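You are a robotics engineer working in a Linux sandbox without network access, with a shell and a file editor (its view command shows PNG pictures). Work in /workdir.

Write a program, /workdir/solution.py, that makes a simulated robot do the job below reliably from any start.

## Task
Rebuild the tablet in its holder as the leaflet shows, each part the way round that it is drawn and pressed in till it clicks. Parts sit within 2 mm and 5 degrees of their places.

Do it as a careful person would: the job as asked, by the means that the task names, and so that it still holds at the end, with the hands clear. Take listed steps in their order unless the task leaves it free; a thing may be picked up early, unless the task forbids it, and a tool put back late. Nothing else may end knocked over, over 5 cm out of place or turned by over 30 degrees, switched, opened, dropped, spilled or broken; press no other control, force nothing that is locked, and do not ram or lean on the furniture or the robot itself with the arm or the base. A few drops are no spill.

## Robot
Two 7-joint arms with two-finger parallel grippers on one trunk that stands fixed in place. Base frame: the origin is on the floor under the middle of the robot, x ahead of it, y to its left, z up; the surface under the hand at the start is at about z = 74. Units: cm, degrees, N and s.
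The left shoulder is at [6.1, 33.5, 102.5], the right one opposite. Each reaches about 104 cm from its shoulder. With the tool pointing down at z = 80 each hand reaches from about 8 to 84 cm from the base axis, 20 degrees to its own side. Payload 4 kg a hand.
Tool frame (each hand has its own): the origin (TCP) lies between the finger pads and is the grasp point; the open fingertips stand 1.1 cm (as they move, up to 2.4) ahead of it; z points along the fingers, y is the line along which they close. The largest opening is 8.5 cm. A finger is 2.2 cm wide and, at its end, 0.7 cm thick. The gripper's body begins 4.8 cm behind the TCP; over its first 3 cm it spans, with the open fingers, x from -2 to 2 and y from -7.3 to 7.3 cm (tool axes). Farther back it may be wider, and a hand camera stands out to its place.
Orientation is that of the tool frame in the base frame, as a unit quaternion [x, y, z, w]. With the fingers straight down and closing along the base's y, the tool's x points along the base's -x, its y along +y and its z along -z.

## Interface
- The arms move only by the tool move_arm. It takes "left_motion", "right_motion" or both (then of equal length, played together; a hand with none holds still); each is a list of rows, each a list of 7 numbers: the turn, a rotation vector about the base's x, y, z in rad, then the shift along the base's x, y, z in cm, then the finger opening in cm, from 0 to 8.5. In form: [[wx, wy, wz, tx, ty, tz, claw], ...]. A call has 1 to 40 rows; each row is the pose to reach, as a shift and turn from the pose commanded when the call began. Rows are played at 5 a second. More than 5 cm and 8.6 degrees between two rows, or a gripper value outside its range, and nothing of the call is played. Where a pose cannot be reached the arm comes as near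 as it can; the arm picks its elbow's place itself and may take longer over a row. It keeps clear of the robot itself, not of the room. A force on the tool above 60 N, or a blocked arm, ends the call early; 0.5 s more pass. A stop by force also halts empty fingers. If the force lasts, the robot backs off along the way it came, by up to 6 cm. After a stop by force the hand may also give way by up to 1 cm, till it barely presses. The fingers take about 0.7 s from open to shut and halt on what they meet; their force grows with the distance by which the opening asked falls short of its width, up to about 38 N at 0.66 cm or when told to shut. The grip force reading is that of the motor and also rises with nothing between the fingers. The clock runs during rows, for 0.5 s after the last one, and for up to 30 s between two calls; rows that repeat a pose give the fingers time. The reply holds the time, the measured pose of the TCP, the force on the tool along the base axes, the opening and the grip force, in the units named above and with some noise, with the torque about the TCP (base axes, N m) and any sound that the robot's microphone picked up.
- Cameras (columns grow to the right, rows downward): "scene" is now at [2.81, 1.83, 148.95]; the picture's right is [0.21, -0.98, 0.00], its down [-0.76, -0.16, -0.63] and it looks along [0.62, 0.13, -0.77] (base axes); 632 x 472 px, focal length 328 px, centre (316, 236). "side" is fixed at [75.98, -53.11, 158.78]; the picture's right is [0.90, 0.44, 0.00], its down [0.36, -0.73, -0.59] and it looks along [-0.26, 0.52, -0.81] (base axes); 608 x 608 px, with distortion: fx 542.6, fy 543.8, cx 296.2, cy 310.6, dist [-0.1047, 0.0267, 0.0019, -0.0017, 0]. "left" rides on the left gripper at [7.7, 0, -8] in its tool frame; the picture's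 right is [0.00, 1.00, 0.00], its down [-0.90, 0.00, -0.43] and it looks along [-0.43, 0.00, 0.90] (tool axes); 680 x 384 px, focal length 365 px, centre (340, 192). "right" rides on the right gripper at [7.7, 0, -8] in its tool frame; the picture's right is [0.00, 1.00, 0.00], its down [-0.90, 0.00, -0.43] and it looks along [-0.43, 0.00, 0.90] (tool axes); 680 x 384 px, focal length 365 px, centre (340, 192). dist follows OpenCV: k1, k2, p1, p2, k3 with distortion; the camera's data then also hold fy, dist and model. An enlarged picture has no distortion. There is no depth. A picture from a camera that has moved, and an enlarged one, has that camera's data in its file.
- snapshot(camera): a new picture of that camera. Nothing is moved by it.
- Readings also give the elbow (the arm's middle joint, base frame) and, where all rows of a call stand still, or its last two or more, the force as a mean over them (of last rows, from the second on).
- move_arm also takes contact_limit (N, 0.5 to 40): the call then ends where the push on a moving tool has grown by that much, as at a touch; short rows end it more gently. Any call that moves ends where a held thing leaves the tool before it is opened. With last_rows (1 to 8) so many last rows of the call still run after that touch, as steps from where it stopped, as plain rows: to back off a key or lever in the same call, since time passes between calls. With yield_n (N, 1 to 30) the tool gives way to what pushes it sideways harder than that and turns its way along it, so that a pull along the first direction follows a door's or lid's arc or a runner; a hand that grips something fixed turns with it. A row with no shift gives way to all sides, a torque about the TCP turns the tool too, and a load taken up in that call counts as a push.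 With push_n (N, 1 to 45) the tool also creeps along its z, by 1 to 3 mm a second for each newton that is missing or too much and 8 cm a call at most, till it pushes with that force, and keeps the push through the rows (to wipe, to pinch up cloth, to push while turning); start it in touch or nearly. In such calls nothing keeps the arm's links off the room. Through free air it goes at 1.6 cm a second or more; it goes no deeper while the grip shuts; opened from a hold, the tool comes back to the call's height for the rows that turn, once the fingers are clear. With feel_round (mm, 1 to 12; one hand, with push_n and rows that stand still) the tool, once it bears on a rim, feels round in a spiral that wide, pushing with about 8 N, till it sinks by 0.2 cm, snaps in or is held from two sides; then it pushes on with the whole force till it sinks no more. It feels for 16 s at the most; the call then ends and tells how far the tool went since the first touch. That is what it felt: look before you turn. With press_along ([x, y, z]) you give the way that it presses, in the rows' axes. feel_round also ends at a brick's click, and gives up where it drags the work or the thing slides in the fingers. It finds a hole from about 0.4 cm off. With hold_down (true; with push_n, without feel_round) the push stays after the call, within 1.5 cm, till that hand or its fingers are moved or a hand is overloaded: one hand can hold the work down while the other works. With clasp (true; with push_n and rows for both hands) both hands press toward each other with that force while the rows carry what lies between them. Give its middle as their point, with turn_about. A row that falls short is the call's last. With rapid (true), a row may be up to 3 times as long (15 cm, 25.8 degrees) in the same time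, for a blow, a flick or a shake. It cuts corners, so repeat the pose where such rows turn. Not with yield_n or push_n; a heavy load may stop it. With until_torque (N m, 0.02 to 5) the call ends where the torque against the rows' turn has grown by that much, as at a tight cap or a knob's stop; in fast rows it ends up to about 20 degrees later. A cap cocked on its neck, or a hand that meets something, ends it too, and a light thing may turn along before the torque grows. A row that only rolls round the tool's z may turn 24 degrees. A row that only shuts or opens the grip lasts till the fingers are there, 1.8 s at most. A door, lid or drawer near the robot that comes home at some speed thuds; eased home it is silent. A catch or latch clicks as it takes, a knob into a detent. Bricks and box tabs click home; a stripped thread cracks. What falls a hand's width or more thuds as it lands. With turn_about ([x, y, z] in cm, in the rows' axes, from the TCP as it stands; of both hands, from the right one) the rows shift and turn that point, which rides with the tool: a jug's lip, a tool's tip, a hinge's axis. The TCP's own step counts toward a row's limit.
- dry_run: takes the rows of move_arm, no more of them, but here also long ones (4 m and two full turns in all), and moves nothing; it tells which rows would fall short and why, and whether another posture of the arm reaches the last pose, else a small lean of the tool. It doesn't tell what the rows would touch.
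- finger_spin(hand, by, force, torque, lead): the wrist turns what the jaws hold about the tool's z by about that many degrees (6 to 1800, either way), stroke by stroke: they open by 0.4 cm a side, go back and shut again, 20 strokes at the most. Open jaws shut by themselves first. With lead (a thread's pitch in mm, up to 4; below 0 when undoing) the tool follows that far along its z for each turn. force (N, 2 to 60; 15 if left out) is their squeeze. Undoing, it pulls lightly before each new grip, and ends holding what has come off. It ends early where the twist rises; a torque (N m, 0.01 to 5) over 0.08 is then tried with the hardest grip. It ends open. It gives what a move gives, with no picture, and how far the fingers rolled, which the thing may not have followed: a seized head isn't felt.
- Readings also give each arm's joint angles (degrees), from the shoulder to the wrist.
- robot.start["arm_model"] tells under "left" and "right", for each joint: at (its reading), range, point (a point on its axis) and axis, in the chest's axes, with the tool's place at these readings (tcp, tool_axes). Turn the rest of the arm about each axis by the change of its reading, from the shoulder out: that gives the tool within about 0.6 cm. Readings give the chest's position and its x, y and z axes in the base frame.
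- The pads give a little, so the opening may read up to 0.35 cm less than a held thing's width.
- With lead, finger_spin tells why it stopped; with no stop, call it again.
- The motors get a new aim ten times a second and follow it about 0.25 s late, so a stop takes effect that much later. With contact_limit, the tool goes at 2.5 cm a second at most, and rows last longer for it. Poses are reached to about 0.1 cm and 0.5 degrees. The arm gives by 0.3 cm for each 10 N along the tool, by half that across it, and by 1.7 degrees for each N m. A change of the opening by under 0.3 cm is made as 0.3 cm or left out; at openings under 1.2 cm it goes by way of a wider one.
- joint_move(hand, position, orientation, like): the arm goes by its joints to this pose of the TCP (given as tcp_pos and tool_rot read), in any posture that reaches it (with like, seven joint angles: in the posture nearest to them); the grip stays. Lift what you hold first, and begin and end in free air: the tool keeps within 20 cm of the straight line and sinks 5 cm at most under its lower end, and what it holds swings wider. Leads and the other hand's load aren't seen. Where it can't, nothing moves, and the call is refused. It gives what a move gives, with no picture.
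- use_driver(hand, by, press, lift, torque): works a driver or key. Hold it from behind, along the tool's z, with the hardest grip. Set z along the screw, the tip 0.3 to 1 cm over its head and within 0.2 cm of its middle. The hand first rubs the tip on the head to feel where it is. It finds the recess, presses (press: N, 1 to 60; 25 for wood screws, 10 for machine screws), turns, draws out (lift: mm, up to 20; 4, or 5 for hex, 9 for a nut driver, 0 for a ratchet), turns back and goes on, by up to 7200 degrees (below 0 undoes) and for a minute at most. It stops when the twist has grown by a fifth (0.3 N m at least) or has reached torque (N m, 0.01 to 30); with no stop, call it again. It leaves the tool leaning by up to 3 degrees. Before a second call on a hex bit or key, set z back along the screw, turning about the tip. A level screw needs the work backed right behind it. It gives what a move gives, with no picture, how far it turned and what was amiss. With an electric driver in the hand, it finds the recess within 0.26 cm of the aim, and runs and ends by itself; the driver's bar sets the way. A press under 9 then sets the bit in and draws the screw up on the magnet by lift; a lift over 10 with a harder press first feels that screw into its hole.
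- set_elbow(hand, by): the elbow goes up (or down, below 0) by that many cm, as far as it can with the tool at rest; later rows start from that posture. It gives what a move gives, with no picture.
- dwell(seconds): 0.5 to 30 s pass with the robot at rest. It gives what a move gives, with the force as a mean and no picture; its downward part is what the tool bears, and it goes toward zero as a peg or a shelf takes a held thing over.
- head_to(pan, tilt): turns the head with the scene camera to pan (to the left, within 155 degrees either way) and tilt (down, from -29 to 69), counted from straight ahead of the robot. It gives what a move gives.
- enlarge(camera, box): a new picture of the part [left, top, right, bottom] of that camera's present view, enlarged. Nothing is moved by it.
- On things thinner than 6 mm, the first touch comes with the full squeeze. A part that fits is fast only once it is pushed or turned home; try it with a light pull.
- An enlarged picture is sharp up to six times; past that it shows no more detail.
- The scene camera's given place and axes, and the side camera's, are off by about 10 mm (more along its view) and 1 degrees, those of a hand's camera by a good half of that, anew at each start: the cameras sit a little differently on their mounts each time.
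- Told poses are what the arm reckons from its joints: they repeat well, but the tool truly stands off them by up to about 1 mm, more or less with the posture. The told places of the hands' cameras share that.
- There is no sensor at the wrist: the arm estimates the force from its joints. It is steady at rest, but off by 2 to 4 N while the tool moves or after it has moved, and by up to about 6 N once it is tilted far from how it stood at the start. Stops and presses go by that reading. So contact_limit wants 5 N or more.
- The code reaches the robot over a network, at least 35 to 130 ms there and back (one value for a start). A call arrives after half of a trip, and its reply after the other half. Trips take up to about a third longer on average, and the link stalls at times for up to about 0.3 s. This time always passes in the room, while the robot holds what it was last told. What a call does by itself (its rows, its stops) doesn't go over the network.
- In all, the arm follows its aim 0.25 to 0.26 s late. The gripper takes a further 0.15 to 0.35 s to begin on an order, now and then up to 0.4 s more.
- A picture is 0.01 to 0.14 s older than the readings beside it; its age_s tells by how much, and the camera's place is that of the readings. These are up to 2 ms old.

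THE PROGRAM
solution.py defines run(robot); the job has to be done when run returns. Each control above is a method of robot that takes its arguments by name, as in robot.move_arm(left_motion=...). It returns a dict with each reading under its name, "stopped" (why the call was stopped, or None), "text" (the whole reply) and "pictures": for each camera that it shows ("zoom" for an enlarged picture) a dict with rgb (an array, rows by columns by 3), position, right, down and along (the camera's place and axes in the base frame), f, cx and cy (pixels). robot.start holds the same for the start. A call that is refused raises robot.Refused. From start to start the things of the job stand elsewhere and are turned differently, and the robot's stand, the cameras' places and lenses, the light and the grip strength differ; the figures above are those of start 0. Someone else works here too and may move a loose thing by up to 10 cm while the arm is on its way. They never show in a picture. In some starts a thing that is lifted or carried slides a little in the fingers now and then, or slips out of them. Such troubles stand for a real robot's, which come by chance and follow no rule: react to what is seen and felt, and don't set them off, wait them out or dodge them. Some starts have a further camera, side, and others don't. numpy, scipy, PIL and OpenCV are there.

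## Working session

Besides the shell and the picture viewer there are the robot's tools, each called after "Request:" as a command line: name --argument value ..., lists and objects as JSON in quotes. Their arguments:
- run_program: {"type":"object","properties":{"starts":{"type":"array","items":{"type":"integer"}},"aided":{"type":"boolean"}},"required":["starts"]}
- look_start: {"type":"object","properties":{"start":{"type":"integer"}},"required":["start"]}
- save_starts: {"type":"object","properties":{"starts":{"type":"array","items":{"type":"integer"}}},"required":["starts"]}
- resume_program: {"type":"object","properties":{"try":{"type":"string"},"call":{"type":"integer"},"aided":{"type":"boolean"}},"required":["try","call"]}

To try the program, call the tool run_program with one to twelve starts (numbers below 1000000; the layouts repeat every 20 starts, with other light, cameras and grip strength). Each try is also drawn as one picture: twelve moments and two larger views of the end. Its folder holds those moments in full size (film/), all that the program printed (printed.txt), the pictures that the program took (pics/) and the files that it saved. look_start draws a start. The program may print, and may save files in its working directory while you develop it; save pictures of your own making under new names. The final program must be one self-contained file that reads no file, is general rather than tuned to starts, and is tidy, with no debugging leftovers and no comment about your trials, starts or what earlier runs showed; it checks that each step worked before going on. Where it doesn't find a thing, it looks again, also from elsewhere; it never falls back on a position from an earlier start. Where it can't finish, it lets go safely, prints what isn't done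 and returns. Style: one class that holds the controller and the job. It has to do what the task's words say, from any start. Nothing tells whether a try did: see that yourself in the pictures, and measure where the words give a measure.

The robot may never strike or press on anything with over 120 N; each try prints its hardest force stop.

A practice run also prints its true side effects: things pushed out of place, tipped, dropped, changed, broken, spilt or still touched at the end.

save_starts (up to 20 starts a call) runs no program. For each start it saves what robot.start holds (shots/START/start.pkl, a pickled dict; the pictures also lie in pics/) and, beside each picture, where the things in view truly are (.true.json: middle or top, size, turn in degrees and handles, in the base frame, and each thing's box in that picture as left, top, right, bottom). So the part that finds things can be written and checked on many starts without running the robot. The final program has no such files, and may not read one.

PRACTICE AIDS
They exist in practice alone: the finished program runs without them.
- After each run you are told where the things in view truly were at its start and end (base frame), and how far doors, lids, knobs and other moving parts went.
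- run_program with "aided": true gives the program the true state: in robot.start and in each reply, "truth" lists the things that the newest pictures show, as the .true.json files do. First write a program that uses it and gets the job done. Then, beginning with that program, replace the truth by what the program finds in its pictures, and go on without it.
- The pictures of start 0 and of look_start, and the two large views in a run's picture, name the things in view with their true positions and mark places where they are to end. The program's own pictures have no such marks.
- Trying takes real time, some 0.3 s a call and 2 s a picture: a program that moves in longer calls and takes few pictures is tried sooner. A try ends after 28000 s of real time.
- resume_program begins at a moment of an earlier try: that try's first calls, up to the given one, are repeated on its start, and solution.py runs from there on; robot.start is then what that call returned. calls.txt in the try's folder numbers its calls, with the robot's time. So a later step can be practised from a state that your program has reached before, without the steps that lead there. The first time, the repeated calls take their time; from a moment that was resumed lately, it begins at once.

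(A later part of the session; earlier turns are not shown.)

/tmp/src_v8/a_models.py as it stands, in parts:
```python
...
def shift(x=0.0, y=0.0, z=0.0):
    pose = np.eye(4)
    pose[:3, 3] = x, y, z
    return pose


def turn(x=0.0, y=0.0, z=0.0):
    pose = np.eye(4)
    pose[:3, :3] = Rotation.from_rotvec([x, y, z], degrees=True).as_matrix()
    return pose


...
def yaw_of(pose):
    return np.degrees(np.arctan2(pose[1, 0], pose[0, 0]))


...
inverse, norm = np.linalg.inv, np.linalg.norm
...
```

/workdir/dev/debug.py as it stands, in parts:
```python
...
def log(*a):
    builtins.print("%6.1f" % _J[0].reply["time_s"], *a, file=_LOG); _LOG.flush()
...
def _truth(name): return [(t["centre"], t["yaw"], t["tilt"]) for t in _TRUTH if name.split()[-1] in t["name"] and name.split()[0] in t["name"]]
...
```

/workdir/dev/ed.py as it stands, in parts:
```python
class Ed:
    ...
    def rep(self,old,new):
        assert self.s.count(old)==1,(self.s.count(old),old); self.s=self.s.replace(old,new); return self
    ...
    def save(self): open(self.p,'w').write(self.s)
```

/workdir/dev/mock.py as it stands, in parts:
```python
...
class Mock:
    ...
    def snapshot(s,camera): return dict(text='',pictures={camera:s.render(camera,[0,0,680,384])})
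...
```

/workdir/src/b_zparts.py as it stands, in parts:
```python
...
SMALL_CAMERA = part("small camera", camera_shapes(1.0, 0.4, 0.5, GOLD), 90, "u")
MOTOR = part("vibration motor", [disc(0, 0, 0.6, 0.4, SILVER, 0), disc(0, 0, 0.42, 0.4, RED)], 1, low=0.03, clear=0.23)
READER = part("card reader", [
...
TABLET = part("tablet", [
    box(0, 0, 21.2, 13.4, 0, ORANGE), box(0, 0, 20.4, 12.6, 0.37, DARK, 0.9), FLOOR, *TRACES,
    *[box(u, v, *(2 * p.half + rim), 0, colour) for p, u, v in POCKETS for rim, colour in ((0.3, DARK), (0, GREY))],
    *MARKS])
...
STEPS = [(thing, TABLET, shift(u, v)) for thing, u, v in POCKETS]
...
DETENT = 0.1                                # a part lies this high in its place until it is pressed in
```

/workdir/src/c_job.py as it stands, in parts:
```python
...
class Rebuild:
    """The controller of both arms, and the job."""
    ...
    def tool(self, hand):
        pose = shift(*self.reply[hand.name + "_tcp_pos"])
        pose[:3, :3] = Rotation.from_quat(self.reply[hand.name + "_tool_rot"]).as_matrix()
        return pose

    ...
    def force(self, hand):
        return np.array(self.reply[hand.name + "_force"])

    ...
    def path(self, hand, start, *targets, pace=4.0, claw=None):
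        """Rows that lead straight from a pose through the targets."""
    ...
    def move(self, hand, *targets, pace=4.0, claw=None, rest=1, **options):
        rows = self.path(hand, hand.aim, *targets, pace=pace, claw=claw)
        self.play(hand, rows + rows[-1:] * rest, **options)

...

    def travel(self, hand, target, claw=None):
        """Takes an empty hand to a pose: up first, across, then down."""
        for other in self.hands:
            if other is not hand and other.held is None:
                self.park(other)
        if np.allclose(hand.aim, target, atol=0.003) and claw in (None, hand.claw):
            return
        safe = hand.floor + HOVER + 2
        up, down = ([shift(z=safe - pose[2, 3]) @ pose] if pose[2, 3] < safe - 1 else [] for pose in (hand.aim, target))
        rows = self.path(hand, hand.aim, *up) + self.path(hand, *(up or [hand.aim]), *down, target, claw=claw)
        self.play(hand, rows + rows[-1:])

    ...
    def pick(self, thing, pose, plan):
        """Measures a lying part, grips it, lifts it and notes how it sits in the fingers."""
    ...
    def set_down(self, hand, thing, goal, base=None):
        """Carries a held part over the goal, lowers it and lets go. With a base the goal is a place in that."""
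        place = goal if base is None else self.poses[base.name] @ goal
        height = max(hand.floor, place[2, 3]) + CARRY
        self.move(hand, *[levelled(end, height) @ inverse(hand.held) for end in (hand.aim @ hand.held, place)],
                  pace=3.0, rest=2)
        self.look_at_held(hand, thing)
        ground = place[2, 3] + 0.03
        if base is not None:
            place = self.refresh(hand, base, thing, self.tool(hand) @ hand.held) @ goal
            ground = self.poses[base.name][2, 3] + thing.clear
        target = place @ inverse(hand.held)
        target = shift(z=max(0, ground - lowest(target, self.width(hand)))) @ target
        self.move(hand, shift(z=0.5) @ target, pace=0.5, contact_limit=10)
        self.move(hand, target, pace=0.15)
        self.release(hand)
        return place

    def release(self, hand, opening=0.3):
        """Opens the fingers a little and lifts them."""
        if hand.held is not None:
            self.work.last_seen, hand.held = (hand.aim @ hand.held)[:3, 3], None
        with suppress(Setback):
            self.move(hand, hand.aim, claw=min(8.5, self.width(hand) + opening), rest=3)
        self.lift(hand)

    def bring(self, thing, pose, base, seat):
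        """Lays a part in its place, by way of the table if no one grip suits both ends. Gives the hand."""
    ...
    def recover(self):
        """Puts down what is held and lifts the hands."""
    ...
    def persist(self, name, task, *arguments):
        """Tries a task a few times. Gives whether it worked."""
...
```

```bash
cd /workdir && sed -n 760,1100p src/c_job.py
```

```text
    @staticmethod
    def dive(hand, depth):
        """The shift that presses straight down: the arm's give would else push outward."""
        inward = hand.shoulder[:2] - hand.aim[:2, 3]
        return shift(*0.2 * depth * inward / norm(inward), -depth)

    def draw(self, hand, spot, way, claw, depth):
        """Sets the fingertips on what lies at a spot, presses as far as `depth` and draws that along."""
        touch = self.pressing_pose(hand, spot, claw)
        self.travel(hand, shift(z=HOVER) @ touch, claw=claw)
        if not self.feel(hand, self.dive(hand, 0.35) @ touch, 8):
            depth += 0.25
        if depth > 0.35:
            self.move(hand, self.dive(hand, depth - 0.35) @ hand.aim, pace=0.3)
        with suppress(Setback):
            self.move(hand, way @ hand.aim, pace=0.12 + 0.05 * norm(to_vector(inverse(touch) @ way @ touch)[:3]),
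                      rest=2, contact_limit=14)
        self.lift(hand)

    def hover(self, hand, thing, pose, aside):
        """Takes a hand over a part or `aside` of it, and so far back that its fingers do not hide the part."""
        claw = thing.spread * (thing is COVER)
        touch = self.pressing_pose(hand, levelled(pose) @ shift(z=thing.height), claw)
        over = shift(z=HOVER + 2 * (thing is COVER)) @ touch
        corners = carry_points(inverse(over) @ pose, corners_of(thing, 0.3))
        hidden = np.max(1.2 - 0.61 * (corners[:, 2] - 2.5) - corners[:, 0]) * (claw == 0)
        self.travel(hand, self.leaned(hand, over @ shift(-np.clip(hidden, 0, 3), aside), pose[:3, 3]), claw=claw)

    def misfit(self, hand, thing, base, seat, pose, aside=0):
        """Looks at a part near a pose. Gives where it and its place are, how it is off, and if it is face up."""
        self.hover(hand, thing, pose, aside)
        place = (self.poses[base.name] if thing is COVER else self.refresh(hand, base, thing, pose)) @ seat
        view, pose, match = self.sight(hand, thing, levelled(pose, place[2, 3]), 2.0 if thing is COVER else 0.7)
        error = to_vector(inverse(place) @ pose)
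        return Record(pose=pose, place=place, way=-error[:2], off=norm(error[:2]),
                      turned=abs(error[5]) * (thing.span > 1), face_up=match + markings([view], thing, pose) > 1.25)

    def square(self, hand, thing, base, seat, pose, sure):
        """Draws a part that lies at or beside its place into that place, harder while it sticks. Gives the place."""
        depth, last = 0.35, np.inf
        for attempt in range(6):
            seen = self.misfit(hand, thing, base, seat, pose)
            if not (sure or seen.face_up or self.misfit(hand, thing, base, seat, pose, 3).face_up):  # past any glare
                raise Setback("it does not seem to lie face up")
            slack = 0.12 + 0.025 * attempt
            if seen.off < slack and seen.turned < min(2.5 + 0.3 * attempt, np.degrees(slack / norm(thing.half))):
                return seen.place
            depth, last = min(1.2, depth + 0.4 * (seen.off > max(slack, 0.7 * last))), seen.off
            u, v = thing.presses[0]
            if thing is COVER and depth > 0.35:  # this eases its leading edge, which may have sunk behind the wall
                v = -4.9 * np.sign(seen.way[1])
            pose, lying = seen.place, levelled(seen.pose)
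            goal = levelled(pose, lying[2, 3]) if thing.span > 1 else shift(*(pose - lying)[:2, 3]) @ lying
            self.draw(hand, lying @ shift(u, v, thing.height), goal @ inverse(lying), thing.spread, depth)
        if thing is COVER and seen.off < 0.4:  # the tablet may have shifted under it
            return seen.place
        self.work.stuck = True
        raise Setback("it does not go into its place")

    def press(self, hand, spot):
        """Presses on a spot with shut fingertips, harder and harder and giving way to the sides, till a click."""
        touch = self.pressing_pose(hand, spot)
        self.travel(hand, shift(z=HOVER) @ touch, claw=0)
        self.move(hand, shift(z=0.4) @ touch, pace=2, rest=2)
        rest, clicks, aim, load = self.force(hand), self.clicks, touch, np.zeros(3)
        with suppress(Setback):
            while self.clicks == clicks and load[2] < 46 and aim[2, 3] > touch[2, 3] - 3.5:
                give = load[:2] - np.clip(load[:2], -2, 2)
                aim = shift(*give / 40) @ self.dive(hand, 0.4) @ aim
                stir = [shift(x, y) @ aim for x, y in ((0.2, 0), (0, 0.2), (-0.2, 0), (0, -0.2)) if load[2] > 24]
                self.move(hand, aim, *stir, aim, pace=0.3, rest=0)
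                load = self.force(hand) - rest
            self.move(hand, touch, pace=0.5, rest=0)
        self.lift(hand)

    def press_home(self, hand, thing, base, place):
        """Presses a part in; if one has popped out meanwhile, also those near it."""
        spots = [place @ shift(u + aside, v + aside, thing.height)
                 for (u, v), aside in zip(thing.presses * 3, (0, 0.15, -0.15))]
        others = [self.poses[into.name] @ seat @ shift(*other.presses[0], other.height)
                  for other, into, seat in self.done if (base is COVER) == (COVER in (other, into))]
        others.sort(key=lambda spot: norm(spot[:3, 3] - place[:3, 3]))
        for spot in spots + others[:4] * (self.work.popped and thing is not COVER):
            if self.clicks <= len(self.done):
                self.press(hand, spot)
        if self.clicks <= len(self.done):
            if not self.work.doubted:
                raise Setback("it does not click in")
            self.clicks += 1  # the click before was its own after all

    def confirm(self, hand, thing, base, seat):
        """Checks that a part has clicked and lies in its place, from either side if need be. Gives its pose."""
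        for aside in (0, 3, -3):
            with suppress(Setback):
                seen = self.misfit(hand, thing, base, seat, self.poses[base.name] @ seat, aside)
                if seen.off < (0.45 if thing is COVER else 0.25) and seen.turned < 5 and self.clicks > len(self.done):
                    return seen.pose
        self.work.doubted = self.clicks > len(self.done)
        self.clicks -= self.work.doubted
        raise Setback("it does not sit right in its place")

    # ------------------------------------------------------------ the back cover

    @staticmethod
    def hinged(cover, tilt):
        """A pose of the cover with its near edge raised about its far edge."""
        return cover @ shift(*FAR_EDGE) @ turn(x=-tilt) @ shift(*-FAR_EDGE)

    @staticmethod
    def under_edge(grip, pitch, width, back=0.0):
        """A grip on the cover's near edge, opened about its lower pad, drawn back and pitched about that edge."""
        return (shift(*NEAR_EDGE) @ turn(x=-pitch) @ shift(*-NEAR_EDGE) @ grip
                @ shift(0, (width - THICKNESS) / 2, tip(THICKNESS) - tip(width) - back))

    def pinch_cover(self, hand, cover):
        """Slides a finger under the cover's near edge, shuts the grip and raises that edge."""
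        grip = shift(*NEAR_EDGE) @ SIDEWAYS @ shift(0, THICKNESS / 2, 1.9 - tip(THICKNESS))
        ready = shift(z=-0.15) @ cover @ self.under_edge(grip, 34, 3.0)
        before = cover @ shift(y=-3.2) @ inverse(cover) @ ready
        self.travel(hand, before, claw=3.0)
        self.move(hand, ready, pace=0.8)
        self.play(hand, [(cover @ self.under_edge(grip, 34, width), width) for width in (2.8, 2.5, 2.2, 2.0, 2.0)])
        rows = []
        for share in np.linspace(0, 1, 13)[1:]:
            pitch = 34 * (1 - share)
            width = (THICKNESS + 1.9 * np.sin(np.radians(pitch))) / np.cos(np.radians(pitch))
            claw = width - 0.4 if width > 1.6 else 0
            rows.append((self.hinged(cover, 16 * share) @ self.under_edge(grip, pitch, width), claw))
        self.play(hand, rows + rows[-1:] * 2)
        hand.held = inverse(grip)
        if abs(self.width(hand) - THICKNESS) > 0.25:
            raise Setback("the grip missed it")

    def carry_cover(self, hand, cover, seat):
        """Draws the cover back from the leaflet's side and takes it over the tablet."""
        height = cover[2, 3] + 1.5
        back = levelled(shift(y=cover[1, 3] - seat[1, 3]) @ seat @ shift(y=-1), height)
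        raised = levelled(cover, height)
        stations = [raised, shift(*back[:2, 3] - cover[:2, 3] + [3, 0]) @ raised, back]
        stations += [shift(y=share * (seat[1, 3] - back[1, 3])) @ back for share in (0.25, 0.5, 0.75, 1)]
        tools = [next(tool for tilt in range(16, 80, 4) for tool in [self.hinged(station, tilt) @ inverse(hand.held)]
                      if self.stretch(hand, tool) > 34 or tilt > 70) for station in stations]
        self.move(hand, *tools, pace=2.0, rest=0)
        self.move(hand, shift(z=0.8) @ self.hinged(seat, 13) @ inverse(hand.held), pace=1.0, rest=2)

    def lay_cover(self, hand, seat):
        """Sets the held cover's far edge on the tablet and lets its near edge slide off the finger."""
        other, expected = self.hands[0], self.tool(hand) @ hand.held
        self.view_from_above(other, expected[:3, 3], 30)
        view = self.look(other, COVER, expected, 2.0)
        pose, match = best_of(fit([view], COVER.edges, expected @ shift(y=slid), 1.0, [1, 1, 0.3, 3, 3, 3])
                              for slid in (0, 1.2))
        if match > 0.4:
            hand.held = inverse(self.tool(hand)) @ pose
        grip = inverse(hand.held)
        depth = carry_points(grip, (0, 0, tip(THICKNESS)))[1] - NEAR_EDGE[1]
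        self.move(hand, shift(z=0.05) @ self.hinged(seat, 13) @ grip, pace=0.2)
        hand.held, self.work.last_seen = None, seat[:3, 3]
        rows = [(self.hinged(seat, 13) @ self.under_edge(grip, 0, width), width) for width in (1.3, 1.9, 2.5, 3, 3)]
        for share in np.linspace(0, 1, 9)[1:]:
            rows.append((self.hinged(seat, 13 - 3.5 * share) @ self.under_edge(grip, 32 * share, 3), 3))
        for share in np.linspace(0, 1, 13)[1:]:
            drawn_back = self.under_edge(grip, 32 + 8 * share, 3, share * depth)
            rows.append((self.hinged(seat, 9.5 - 6 * share) @ drawn_back, 3))
        self.play(hand, rows)
        self.move(hand, seat @ shift(y=-1.5, z=0.2) @ inverse(seat) @ hand.aim, pace=0.3, rest=0)
        self.move(hand, shift(-2, 0, 8) @ hand.aim)

    def shed_cover(self, hand):
        """Tips a hand that has a finger under the cover till the cover slides off."""
        cover, grip = hand.aim @ hand.held, inverse(hand.held)
        pitch = max(0, 68 - tilt_of(cover))
        self.play(hand, [(cover @ self.under_edge(grip, pitch * share, width, 3 * share ** 3), width)
                         for share in np.linspace(0, 1, 20) for width in [THICKNESS + 4 * share]])

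    def bring_cover(self, cover, seat):
        """Takes the cover from its stand and lays it on the tablet."""
        hand = self.hands[1]
        over = self.leaned(hand, cover @ shift(0, -3, 14) @ turn(z=270) @ DOWN, cover[:3, 3])
        cover = self.measure(hand, COVER, cover, over)
        if cover[2, 3] < hand.floor + STAND - 0.6:
            raise Setback("it lies too low for a finger to get under it")
        self.pinch_cover(hand, cover)
        self.carry_cover(hand, cover, seat)
        self.lay_cover(hand, seat @ shift(y=0.15))  # too far is easier to put right than too near

    def clasp_grip(self, hand, stations):
        """A hand's pose in the cover's frame, with its outer pad on a short side, that it reaches at all stations."""
        edge, grips = shift(-hand.side * COVER.half[0], 0, -0.42), []
        for roll, flip, lean in itertools.product((14, 20, 26), (90, 270), range(-40, 41, 4)):
            grip = (edge @ turn(y=-hand.side * roll) @ shift(hand.side * CLASP / 2) @ turn(z=flip)
                    @ tips_at(lean, CLASP, CORNER * (lean == 0)))
            tools = [shift(z=HOVER) @ station @ grip for station in stations]
            if all(self.reaches(hand, tool) for tool in tools):
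                wrists = [self.posture(hand, tool)[1] for tool in tools]
                grips.append((roll + max(lean, -2 * lean) + 0.1 * np.ptp([*wrists, 180]), grip))
        return min(grips, key=lambda entry: entry[0], default=(0, None))[1]

    def move_both(self, grips, *stations):
        """Moves the hands through stations: each a pose of the cover, and how far their pads are to be from it."""
        steps = []
        for (start, gap), (end, next_gap) in zip(stations, stations[1:]):
            way = to_vector(inverse(start) @ end)
            shares = np.linspace(0, 1, int(max(norm(way[:3]) / 2, norm(way[3:]) / 5, 4 * abs(next_gap - gap))) + 2)
            steps += [(start @ from_vector(share * way), gap + share * (next_gap - gap)) for share in shares]
        self.play(self.hands[0], *[[(pose @ shift(-hand.side * gap) @ grip, CLASP) for pose, gap in steps]
                                   for hand, grip in zip(self.hands, grips)])

    def clasp_cover(self, cover, seat):
        """Lifts the cover between both hands from wherever it has fallen, and lays it on the tablet."""
        height, seat = max(cover[2, 3], seat[2, 3]) + 2.5, shift(z=0.3) @ seat
        route = cover, shift(z=1.5) @ cover, levelled(cover, height), levelled(seat, height), seat, seat
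        grips, tries = [self.clasp_grip(hand, route) for hand in self.hands], self.count_try(cover[:3, 3])
        if tries % 3 == 2 or any(grip is None for grip in grips):
            self.drag(cover, COVER.half, tries // 3)
            raise Setback("it had to be drawn clear")
        for index, hand in enumerate(self.hands):
            beside = cover @ shift(-hand.side * 0.8) @ grips[index]
            self.travel(hand, shift(z=HOVER) @ beside, claw=CLASP)
            hand.held = inverse(grips[index])
            self.move(hand, shift(z=1.2) @ beside, pace=1.5, rest=0)
            self.feel(hand, beside)
            short = self.tool(hand)[2, 3] - beside[2, 3]
            if short > 0.4:
                raise Setback("there is no room for the fingers")
            grips[index] = shift(z=max(0, short - 0.1)) @ grips[index]
        self.move_both(grips, (cover, 0.8), (cover, -0.8))
        if min(hand.side * (hand.aim - self.tool(hand))[:3, 3] @ cover[:3, 0] for hand in self.hands) < 0.25:
            raise Setback("the clasp missed it")
        self.move_both(grips, *[(station, -0.8) for station in route])
        self.move_both(grips, (seat, -0.8), (seat, 0.8), (shift(z=HOVER) @ seat, 0.8))
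        self.work.last_seen, self.work.stuck = seat[:3, 3], False
        for hand in self.hands:
            hand.held = None

    # ------------------------------------------------------------ the job

    def reseat(self, base):
        """Draws the open tablet back into its holder if a grip has lifted it onto the holder's rim."""
        hand = self.nearer_hand(self.holder[:3, 3])
        for depth in (0, 0.5, 0.7, 0.9):
            tablet = self.poses[TABLET.name]
            way = to_vector(inverse(tablet) @ self.holder) * [1, 1, 0, 0, 0, 1]
            if norm(way[:2]) < 0.3 and abs(way[5]) < 2:
                return
            if depth:  # the first round only takes a better look; the longer way makes up for the arm's give
                self.draw(hand, tablet @ shift(0, -1.5), tablet @ from_vector(1.6 * way) @ inverse(tablet), 5.5, depth)
            self.view_from_above(hand, self.holder[:3, 3], 22)
            self.refresh(hand, base)

    def lay_in(self, thing, base, seat):
        """Gets a part to its place from wherever it is. Gives the hand at work, and its pose if it lay there."""
        fresh = self.work.before is None
        if fresh and base is not COVER:
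            self.reseat(base)
        place = self.poses[base.name] @ seat
        if fresh:
            lie, pose = thing, self.find(thing)
            self.overview(pose[:3, 3], place[:3, 3])
        else:
            lie, pose = self.trace(thing)
        error = to_vector(inverse(place) @ pose)
        far, angle = (8, 60) if thing is BOARD else (1.5, 6) if thing is COVER else (0.6 * thing.half.min(), 20)
        near = norm(error[:2]) < far and abs(error[5]) * (thing.span > 1) < angle and self.in_tablet(pose[:3, 3])
        if lie is thing and near and not self.work.stuck:
            return self.nearer_hand(place[:3, 3]), levelled(pose, place[2, 3])
        if self.work.doubted and norm(error[:2]) < 0.3:  # pulling at it would lift the tablet
            raise Impasse("it has clicked in askew")
        if thing is COVER:
            on_stand = norm(pose[:3, 3] - self.work.before.start) < 2.5 and tilt_of(pose) < 3
            (self.bring_cover if on_stand else self.clasp_cover)(pose, place)
            return self.nearer_hand(place[:3, 3]), None
        return self.bring(thing, pose, base, seat) if fresh else self.fetch(thing, lie, pose, base, seat), None

    def fit_part(self, thing, base, seat):
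        """One attempt at a step, from whatever state the last one left."""
        hand = self.nearer_hand(carry_points(self.poses[base.name], seat[:3, 3]))
        if self.clicks <= len(self.done):
            hand, found = self.lay_in(thing, base, seat)
            pose = self.poses[base.name] @ seat if found is None else found
            place = self.square(hand, thing, base, shift(z=DETENT) @ seat, pose, found is not None)
            self.press_home(hand, thing, base, place)
        self.poses[thing.name] = self.confirm(hand, thing, base, seat)

    def recover(self):
        """Puts down what is held and lifts the hands."""
        for hand in self.hands:
            with suppress(Setback):
                if hand.held is not None and abs(hand.held[1, 2]) > 0.9:  # only the cover is held by its faces
                    self.shed_cover(hand)
                elif hand.held is not None and self.holds(hand):
                    drop = hand.floor + TABLE - lowest(hand.aim, self.width(hand))
                    self.move(hand, shift(z=drop) @ hand.aim, pace=0.3, contact_limit=6)
            if not hand.parked:
                self.release(hand)

    def prepare(self):
        for hand in self.hands:
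            self.park(hand)
        self.find_tablet()
        for hand in self.hands:
            self.calibrate(hand)
        self.survey_table()

    def persist(self, name, task, *arguments):
        """Tries a task a few times. Gives whether it worked."""
        self.work = self.new_work()
        for _ in range(ATTEMPTS):
            try:
                task(*arguments)
                return True
            except Exception as trouble:  # whatever it was, the hands must let go safely
                LOGRTROUBLE(trouble)
                print(f"{name}: {trouble}")
                self.recover()
                if isinstance(trouble, Impasse):
                    break
        return False

    def do_step(self, step):
        return self.persist(step[0].name, self.fit_part, *step)

    def run(self):
        if self.persist(TABLET.name, self.prepare):
            for step in STEPS:
                if not self.do_step(step):
                    break
                self.done.append(step)
        for hand in self.hands:
            with suppress(self.robot.Refused):
                self.park(hand)
        left = [step[0].name for step in STEPS[len(self.done):]]
        print("Not fitted: " + ", ".join(left) if left else "The tablet is rebuilt.")


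def run(robot):
    Rebuild(robot).run()
```

```bash
cd /workdir && sed -i 's/disc(0, 0, 0.42, 0.4, RED)\], 1, low=0.03, clear=0.23)/disc(0, 0, 0.42, 0.4, RED)], 1)/' src/b_zparts.py && grep -n "^MOTOR" src/b_zparts.py && cat dev/p_motor.py && cat dev/pics.py && ls runs | tail -30 && python3 dev/pics.py 060_start108 3 0.8 897 903 943 947 953 961 981
```

```text
85:MOTOR = part("vibration motor", [disc(0, 0, 0.6, 0.4, SILVER, 0), disc(0, 0, 0.42, 0.4, RED)], 1)

_rel = Rebuild.release
_LAST = [None]
def _mt(self, hand):
    self.robot.snapshot(camera=hand.name)
    t = _truth("vibration motor")
    return t[0] if t else None
def _rel2(self, hand, opening=0.3):
    a = _mt(self, hand); err = self.tool(hand)[:3, 3] - hand.aim[:3, 3]; F = self.force(hand)
    _rel(self, hand, opening)
    _LAST[0] = (a, _mt(self, hand), err.round(2).tolist(), F.round(1).tolist())
Rebuild.release = _rel2
VARIANTS = [(-0.05, 0.3), (0.02, 0.24), (0.07, 0.21)]
def main(robot):
    j = Rebuild(robot); j.persist("tablet", j.prepare)
    home = j.loose[MOTOR.name][0].copy(); pose = home.copy(); seat = STEPS[5][2]
    for trial in range(15):
        MOTOR.low, MOTOR.clear = VARIANTS[trial % 3]
        try:
            hand = j.bring(MOTOR, pose, TABLET, seat)
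            a, b, err, F = _LAST[0]
            log("TRIAL", trial % 3, a and b and round(b[1] - a[1]), a, b, err, F)
            inside = j.poses["tablet"] @ shift(z=DETENT) @ seat
            MOTOR.low, MOTOR.clear = VARIANTS[0]
            plan = j.plan(MOTOR, inside, home, 24, "uv")
            j.pick(MOTOR, inside, plan)
            j.set_down(plan.hand, MOTOR, home)
            log("BACK", _LAST[0])
            c = _LAST[0][1]
            pose = shift(c[0][0], c[0][1], c[0][2] - 0.2) @ turn(z=yaw_of(home))
            if abs(pose[2, 3] - home[2, 3]) < 0.3: pose[2, 3] = home[2, 3]
        except Setback as e:
            log("FAIL", trial, e); j.recover(); break
# usage: pics.py RUNDIR COLS SCALE n n ...   (pictures of a final-build run, by call number)
import sys,glob,cv2,numpy as np
d=glob.glob('/workdir/runs/'+sys.argv[1]+'*')[0]; cols=int(sys.argv[2]); k=float(sys.argv[3]); ims=[]
for n in sys.argv[4:]:
    f=glob.glob(d+'/pics/%03d_*.png'%int(n))[0]; im=cv2.resize(cv2.imread(f),(int(680*k),int(384*k)),interpolation=cv2.INTER_AREA)
    cv2.putText(im,f.split('/')[-1][:-4],(3,14),0,0.5,(0,255,255),1); ims.append(im)
while len(ims)%cols: ims.append(ims[0]*0)
cv2.imwrite('/workdir/dev/a.png',np.vstack([np.hstack(ims[i:i+cols]) for i in range(0,len(ims),cols)]))
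054_start102
054_start103
054_start104
054_start105
054_start107
054_start96
054_start97
054_start98
054_start99
055_start103
055_start107
055_start79
055_start81
056_start103
056_start107
056_start79
056_start81
057_start103
058_start103
059_start103
060_start108
060_start109
060_start110
060_start111
060_start112
060_start114
060_start115
060_start116
060_start118
060_start119
```

View /workdir/dev/a.png

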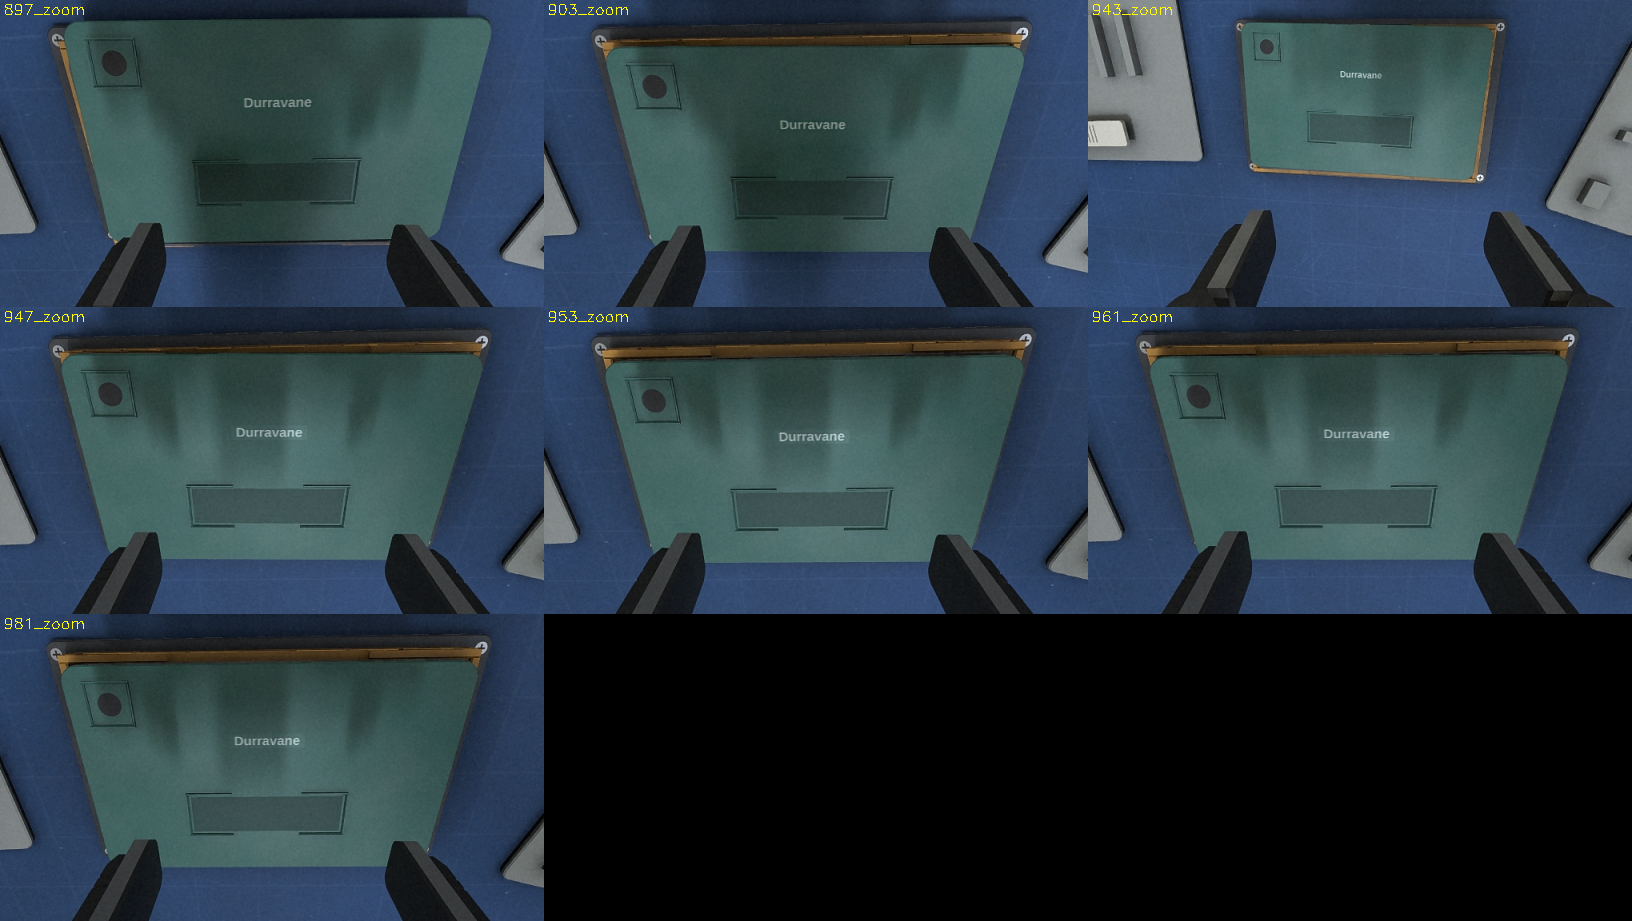

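```bash
cd /workdir && ls runs/060_start108 && cat runs/060_start108/printed.txt && sed -n 875,990p runs/060_start108/calls.txt | cut -c1-220
```

```text
calls.txt
film
film.png
pics
printed.txt
solution.py
loudspeaker: the right arm stopped: stopped in row 6 (right hand): the held thing left the tool; the commanded pose is now the measured one
loudspeaker: it had to be turned over
battery: the left arm stopped: stopped in row 6 (left hand): the held thing left the tool; the commanded pose is now the measured one
battery: it slipped out of the fingers
battery: there is no room for the fingers
battery: the left arm stopped: stopped in row 4 (left hand): the held thing left the tool; the commanded pose is now the measured one
back cover: it does not click in
The tablet is rebuilt.
875 1326.1 s move_arm
876 1327.5 s move_arm
877 1329.3 s move_arm
878 1330.7 s move_arm
879 1334.3 s move_arm
880 1338.8 s joint_move
881 1342.4 s move_arm
882 1342.5 s snapshot
883 1345.4 s move_arm
884 1345.6 s enlarge
885 1346.8 s move_arm
886 1346.9 s enlarge
887 1353.9 s move_arm
888 1354.0 s enlarge
889 1355.1 s move_arm
890 1358.7 s move_arm
891 1360.0 s move_arm
892 1362.4 s move_arm
893 1363.4 s move_arm
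894 1363.5 s enlarge
895 1364.8 s move_arm
896 1368.3 s move_arm
897 1369.5 s move_arm
898 1370.9 s move_arm
899 1372.7 s move_arm
900 1373.9 s move_arm
901 1374.0 s enlarge
902 1375.6 s move_arm
903 1377.2 s move_arm
904 1378.6 s move_arm
905 1379.8 s move_arm
906 1381.1 s move_arm
907 1382.3 s move_arm
908 1383.6 s move_arm
909 1385.3 s move_arm
910 1386.8 s move_arm
911 1388.7 s move_arm
912 1390.3 s move_arm
913 1391.8 s move_arm
914 1393.2 s move_arm
915 1394.4 s move_arm
916 1395.5 s move_arm
917 1396.8 s move_arm
918 1398.3 s move_arm
919 1399.9 s move_arm
920 1401.2 s move_arm
921 1401.3 s enlarge
922 1405.0 s move_arm
923 1407.2 s joint_move
924 1411.4 s move_arm
925 1411.5 s snapshot
926 1414.8 s move_arm
927 1416.1 s move_arm
928 1416.2 s enlarge
929 1417.5 s move_arm
930 1417.5 s enlarge
931 1418.4 s move_arm
932 1420.5 s move_arm
933 1422.3 s move_arm
934 1422.4 s snapshot
935 1423.8 s move_arm
936 1423.9 s snapshot
937 1424.1 s enlarge
938 1425.1 s move_arm
939 1428.3 s move_arm
940 1428.5 s enlarge
941 1428.6 s enlarge
942 1429.9 s move_arm
943 1431.5 s move_arm
944 1432.9 s move_arm
945 1434.6 s move_arm
946 1436.1 s move_arm
947 1436.2 s enlarge
948 1436.4 s enlarge
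949 1437.5 s move_arm
950 1439.0 s move_arm
951 1440.4 s move_arm
952 1441.6 s move_arm
953 1442.8 s move_arm
954 1444.0 s move_arm
955 1445.2 s move_arm
956 1446.8 s move_arm
957 1448.9 s move_arm
958 1450.0 s move_arm
959 1450.0 s enlarge
960 1450.2 s enlarge
961 1453.8 s move_arm
962 1454.6 s joint_move
963 1458.0 s move_arm
964 1458.1 s snapshot
965 1460.6 s move_arm
966 1462.0 s move_arm
967 1462.1 s enlarge
968 1463.3 s move_arm
969 1463.4 s enlarge
970 1464.3 s move_arm
971 1466.3 s move_arm
972 1468.3 s move_arm
973 1468.4 s snapshot
974 1469.8 s move_arm
975 1469.8 s snapshot
976 1470.0 s enlarge
977 1471.0 s move_arm
978 1474.8 s move_arm
979 1474.9 s enlarge
980 1475.1 s enlarge
981 1476.6 s move_arm
982 1478.1 s move_arm
983 1479.5 s move_arm
984 1481.9 s move_arm
985 1482.9 s move_arm
986 1483.0 s enlarge
987 1483.2 s enlarge
988 1484.3 s move_arm
989 1486.6 s move_arm
990 1488.0 s move_arm
```

```bash
cd /workdir && sed -n '/def play/,/def path/p' src/c_job.py && cat dev/build.py && for d in runs/057_start103 runs/058_start103; do grep -h "TRIAL" $d/printed.txt | cut -c1-220; echo; done
```

```text
    def play(self, hand, rows, other_rows=None, **options):
        """Plays (pose, opening) rows, also the other hand's if given. The pose last commanded is kept in hand.aim."""
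        tracks = [(each, rows if each is hand else other_rows) for each in self.hands if each is hand or other_rows]
        for first in range(0, len(rows), 40):
            motions = {each.name + "_motion": [row_for(each.aim, *row) for row in track[first:first + 40]]
                       for each, track in tracks}
            self.reply = self.listen(self.robot.move_arm(**motions, **options))
            failed = self.reply["stopped"] or "short" in self.reply["text"]
            for each, track in tracks:
                (each.aim, each.claw), each.parked = track[first:first + 40][-1], False
                miss = to_vector(inverse(each.aim) @ self.tool(each))
                failed = failed or (norm(miss[:3]) > 1 or norm(miss[3:]) > 3) and norm(self.force(each)) < 4
            if failed:
                for each, _ in tracks:
                    each.aim = self.tool(each)
                raise Setback(f"the {hand.name} arm stopped: {self.reply['stopped'] or 'out of reach'}")

    def path(self, hand, start, *targets, pace=4.0, claw=None):
import glob,sys
s=''.join(open(f).read() for f in sorted(glob.glob('/workdir/src/*.py')))
if 'final' in sys.argv: s=''.join(l for l in s.splitlines(True) if 'LOGR' not in l)
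else: s+=open('/workdir/dev/debug.py').read()
for f in sys.argv[1:]:
    if f.endswith('.py'): s+=open(f).read()
open('/workdir/solution.py','w').write(s); compile(s,'solution.py','exec')
```

```bash
cd /workdir && ls runs/055_start103 runs/056_start103; for d in runs/055_* runs/056_*; do echo $d; grep -h "TRIAL" $d/printed.txt $d/log*.txt 2>/dev/null | cut -c1-200 | head -16; done; sed -n 1,60p dev/debug.py
```

```text
runs/055_start103:
calls.txt
film
film.png
log.txt
pics
printed.txt
solution.py
state00.pkl
views.pkl

runs/056_start103:
calls.txt
film
film.png
log.txt
pics
printed.txt
solution.py
views.pkl
runs/055_start103
runs/055_start107
runs/055_start79
runs/055_start81
runs/056_start103
 147.5 TRIAL 0 -8 ([64.5, 15.0, 76.6], -91.0, 0) ([64.5, 15.1, 76.3], -99.0, 0) [0.01, -0.06, -0.0] [2.3, 0.6, 2.3]
 199.2 TRIAL 1 0 ([64.5, 15.8, 76.5], -101.0, 0) ([64.5, 15.8, 76.5], -101.0, 1) [0.02, 0.01, 0.11] [1.0, 0.7, 3.4]
 244.6 TRIAL 2 1 ([64.5, 15.7, 76.5], -103.0, 0) ([64.5, 15.7, 76.5], -102.0, 1) [0.02, 0.01, 0.14] [1.6, 0.9, 3.1]
runs/056_start107
 146.5 TRIAL 0 0 ([59.5, 10.0, 76.5], -91.0, 2) ([59.5, 10.0, 76.3], -91.0, 0) [-0.03, -0.06, -0.04] [-1.0, -0.4, 2.0]
 189.3 TRIAL 1 0 ([59.5, 10.0, 76.5], -92.0, 1) ([59.5, 10.1, 76.3], -92.0, 0) [-0.04, 0.02, -0.01] [-0.6, -0.3, 2.0]
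 232.0 TRIAL 2 0 ([59.6, 10.0, 76.4], -93.0, 1) ([59.6, 10.0, 76.3], -93.0, 0) [0.03, 0.0, -0.01] [-2.3, -0.6, 1.6]
 274.6 TRIAL 0 -13 ([59.6, 10.0, 76.6], -94.0, 2) ([59.5, 10.0, 76.3], -107.0, 0) [0.08, -0.02, 0.01] [-0.7, 0.0, 1.3]
 316.9 TRIAL 1 2 ([59.5, 10.0, 76.5], -106.0, 0) ([59.5, 10.0, 76.3], -104.0, 0) [0.04, -0.01, 0.03] [-1.7, -1.1, 0.2]
 360.1 TRIAL 2 0 ([59.6, 10.0, 76.3], -104.0, 1) ([59.5, 10.0, 76.3], -104.0, 0) [0.09, 0.01, -0.01] [-1.1, -0.9, 1.2]
 401.3 TRIAL 0 -34 ([59.6, 10.1, 76.6], -103.0, 1) ([59.6, 10.0, 76.3], -137.0, 0) [0.06, 0.01, -0.05] [-1.6, 0.3, 0.4]
runs/056_start79
 129.9 TRIAL 0 -1 ([59.4, 15.0, 76.5], -91.0, 1) ([59.5, 15.0, 76.3], -92.0, 0) [-0.06, -0.03, 0.01] [2.2, 0.0, 1.6]
 177.1 TRIAL 1 0 ([59.4, 15.0, 76.3], -92.0, 0) ([59.4, 15.0, 76.3], -92.0, 0) [-0.0, -0.02, 0.0] [2.8, 1.0, 1.1]
runs/056_start81
 151.4 TRIAL 0 0 ([64.5, 5.0, 76.6], -91.0, 1) ([64.5, 5.0, 76.3], -91.0, 0) [-0.03, -0.02, 0.02] [0.0, 0.3, -0.1]
 197.1 TRIAL 1 0 ([64.5, 5.0, 76.3], -91.0, 1) ([64.5, 5.0, 76.3], -91.0, 0) [-0.03, 0.02, 0.01] [0.6, -0.4, 1.1]
 243.2 TRIAL 2 0 ([64.5, 5.0, 76.4], -91.0, 2) ([64.5, 5.0, 76.3], -91.0, 0) [-0.02, -0.03, -0.02] [-1.0, 1.2, 1.8]
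 288.5 TRIAL 0 0 ([64.4, 5.0, 76.5], -91.0, 0) ([64.4, 5.0, 76.3], -91.0, 0) [-0.03, -0.01, 0.04] [0.5, 1.6, 0.8]


# ======== development hooks ========
import builtins, time as _time, pickle as _pickle
np.set_printoptions(precision=2, suppress=True, linewidth=220)
_LOG = open("log.txt", "w"); _VIEWS = []; _J = [None]
def log(*a):
    builtins.print("%6.1f" % _J[0].reply["time_s"], *a, file=_LOG); _LOG.flush()
def _v(p): return to_vector(p).round(2)
def _wrap(name, after):
    orig = getattr(Rebuild, name)
    def f(self, *a, **k):
        try: r = orig(self, *a, **k)
        except Setback as e:
            if name in ("play", "fit_part", "prepare"): log("  !!", name, e)
            if name == "play": _play(self, None, *a, **k)
            raise
        try: after(self, r, *a, **k)
        except Exception as e: log('  hook', name, repr(e))
        return r
    setattr(Rebuild, name, f)
_init = Rebuild.__init__
def _i(self, robot): _init(self, robot); _J[0] = self
Rebuild.__init__ = _i
_fit = fit
def fit(views, edges, pose, reach, spread):
    r = _fit(views, edges, pose, reach, spread)
    if edges is COVER.edges: log('   coverfit', _v(r[0]), '%.2f' % r[1])
    for v in views[-1:]:
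        if getattr(v, "best", (0, 0, -1))[2] < r[1] or len(views) > 1: v.best = (edges, r[0], r[1], pose)
    return r
_fu = fit_upright
def fit_upright(view, thing, pose, reach, spread):
    r = _fu(view, thing, pose, reach, spread)
    if getattr(view, "best", (0, 0, -1))[2] < r[1]: view.best = (thing.edges, r[0], r[1], pose)
    return r
def _look(self, v, hand, thing=None, pose=None, margin=0):
    import inspect
    v.tag = "%d %s %s %s" % (len(_VIEWS), inspect.stack()[2].function, hand.name[0], thing.name if thing else ""); v.t = self.reply["time_s"]
    _VIEWS.append(v); v.truth = list(_TRUTH)
    if thing is not None and thing.name == "back cover": log("   truth", [(t["centre"], t["yaw"], t["tilt"]) for t in _TRUTH if t["name"] == "back cover"])
    if VERBOSE > 1: log("      mount", _v(inverse(v.tool) @ v.told))
    for o in _VIEWS[-8:-7]: _VIEWS[-8] = Record(**_packed(o))
def _packed(v):
    d = dict(vars(v)); d.pop("changed", None)
    if v.rgb.ndim == 3: d["rgb"] = cv2.imencode(".jpg", v.rgb.astype(np.uint8), [1, 97, cv2.IMWRITE_JPEG_SAMPLING_FACTOR, cv2.IMWRITE_JPEG_SAMPLING_FACTOR_444])[1]; d["clear"] = cv2.imencode(".png", v.clear.astype(np.uint8))[1]
    return d
_wrap("look", _look)
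def _play(self, r, hand, rows, other=None, **k):
    t = self.reply["text"]; extra = [l for l in t.split("\n") if l and not l.startswith(("left", "right", "time", "chest", "head", "stops so far", "stopped in"))]
    if "short" in t: extra += [l for l in t.split("\n") if "short" in l]
    if extra: log("   text:", [e[:200] for e in extra])
    if VERBOSE:
        import inspect
        fn = [s.function for s in inspect.stack()[2:6] if s.function not in ("f", "move", "travel")][:1]
        log("     ", fn, hand.name[0], "err", self.tool(hand)[:3, 3] - hand.aim[:3, 3], "F", self.force(hand), "w", self.width(hand), self.reply[hand.name + "_grip_force"], "q", np.round(self.reply[hand.name + "_joint angles"]).astype(int))
VERBOSE = 1; STOP_AT_FAILURE = False
_wrap("play", _play)
_wrap("find_tablet", lambda s, r: log("tablet", _v(s.poses["tablet"])))
_wrap("calibrate", lambda s, r, h: log("eye", h.name, _v(h.eye), "tablet", _v(s.poses["tablet"])))
```

```bash
cd /workdir && python3 - <<'E'
import sys; sys.path.insert(0,'dev')
from ed import Ed
e=Ed('src/c_job.py')
e.rep('''        self.move(hand, target, pace=0.15)
        self.release(hand)
        return place
''','''        self.move(hand, target, pace=0.15)
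        if thing.span == 1:  # a round part spins if it drops in off centre
            self.settle(hand, target)
        self.release(hand)
        return place
''')
e.rep('''    def travel(self, hand, target, claw=None):
''','''    def settle(self, hand, target):
        """Makes up for the little by which a hand has stopped beside its target."""
        for _ in range(4):
            error = (target - self.tool(hand))[:2, 3]
            if not 0.03 < norm(error) < 0.2:
                return
            self.move(hand, shift(*0.8 * error) @ hand.aim)

    def travel(self, hand, target, claw=None):
''')
e.save()
E
cat > dev/p_motor.py <<'E'

_rel = Rebuild.release
_LAST = [None]; _ON = [True]; _TG = [None]; _SEQ = [[]]
def _mt(self, hand):
    self.robot.snapshot(camera=hand.name)
    t = _truth("vibration motor")
    return t[0] if t else None
def _rel2(self, hand, opening=0.3):
    a = _mt(self, hand); tg = hand.aim if _TG[0] is None else _TG[0]; err = self.tool(hand)[:3, 3] - tg[:3, 3]; F = self.force(hand)
    _rel(self, hand, opening)
    _LAST[0] = (a, _mt(self, hand), err.round(2).tolist(), _SEQ[0])
Rebuild.release = _rel2
def _settle(self, hand, target):
    _TG[0] = target; _SEQ[0] = []
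    for _ in range(4):
        error = (target - self.tool(hand))[:2, 3]
        _SEQ[0].append(error.round(2).tolist())
        if not 0.03 < norm(error) < 0.2 or not _ON[0]:
            return
        self.move(hand, shift(*0.8 * error) @ hand.aim)
Rebuild.settle = _settle
def main(robot):
    j = Rebuild(robot); j.persist("tablet", j.prepare)
    home = j.loose[MOTOR.name][0].copy(); pose = home.copy(); seat = STEPS[5][2]
    for trial in range(12):
        _ON[0] = trial % 3 != 2
        try:
            hand = j.bring(MOTOR, pose, TABLET, seat)
            a, b, err, F = _LAST[0]
            log("TRIAL", int(_ON[0]), a and b and round(b[1] - a[1]), a, b, err, F)
            inside = j.poses["tablet"] @ shift(z=DETENT) @ seat
            plan = j.plan(MOTOR, inside, home, 24, "uv")
            j.pick(MOTOR, inside, plan)
            _ON[0] = True
            j.set_down(plan.hand, MOTOR, home)
            log("BACK", _LAST[0])
            c = _LAST[0][1]
            pose = shift(c[0][0], c[0][1], c[0][2] - 0.2) @ turn(z=yaw_of(home))
            if abs(pose[2, 3] - home[2, 3]) < 0.3: pose[2, 3] = home[2, 3]
        except Setback as e:
            log("FAIL", trial, e); j.recover(); break
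E
grep -h "FAIL" runs/056_*/log.txt; python3 dev/build.py dev/p_motor.py
```

```text
 253.5 FAIL 2 the grip missed it
 410.0 FAIL 6 the grip missed it
 187.6 FAIL 1 the grip missed it
 297.6 FAIL 3 the grip missed it
```

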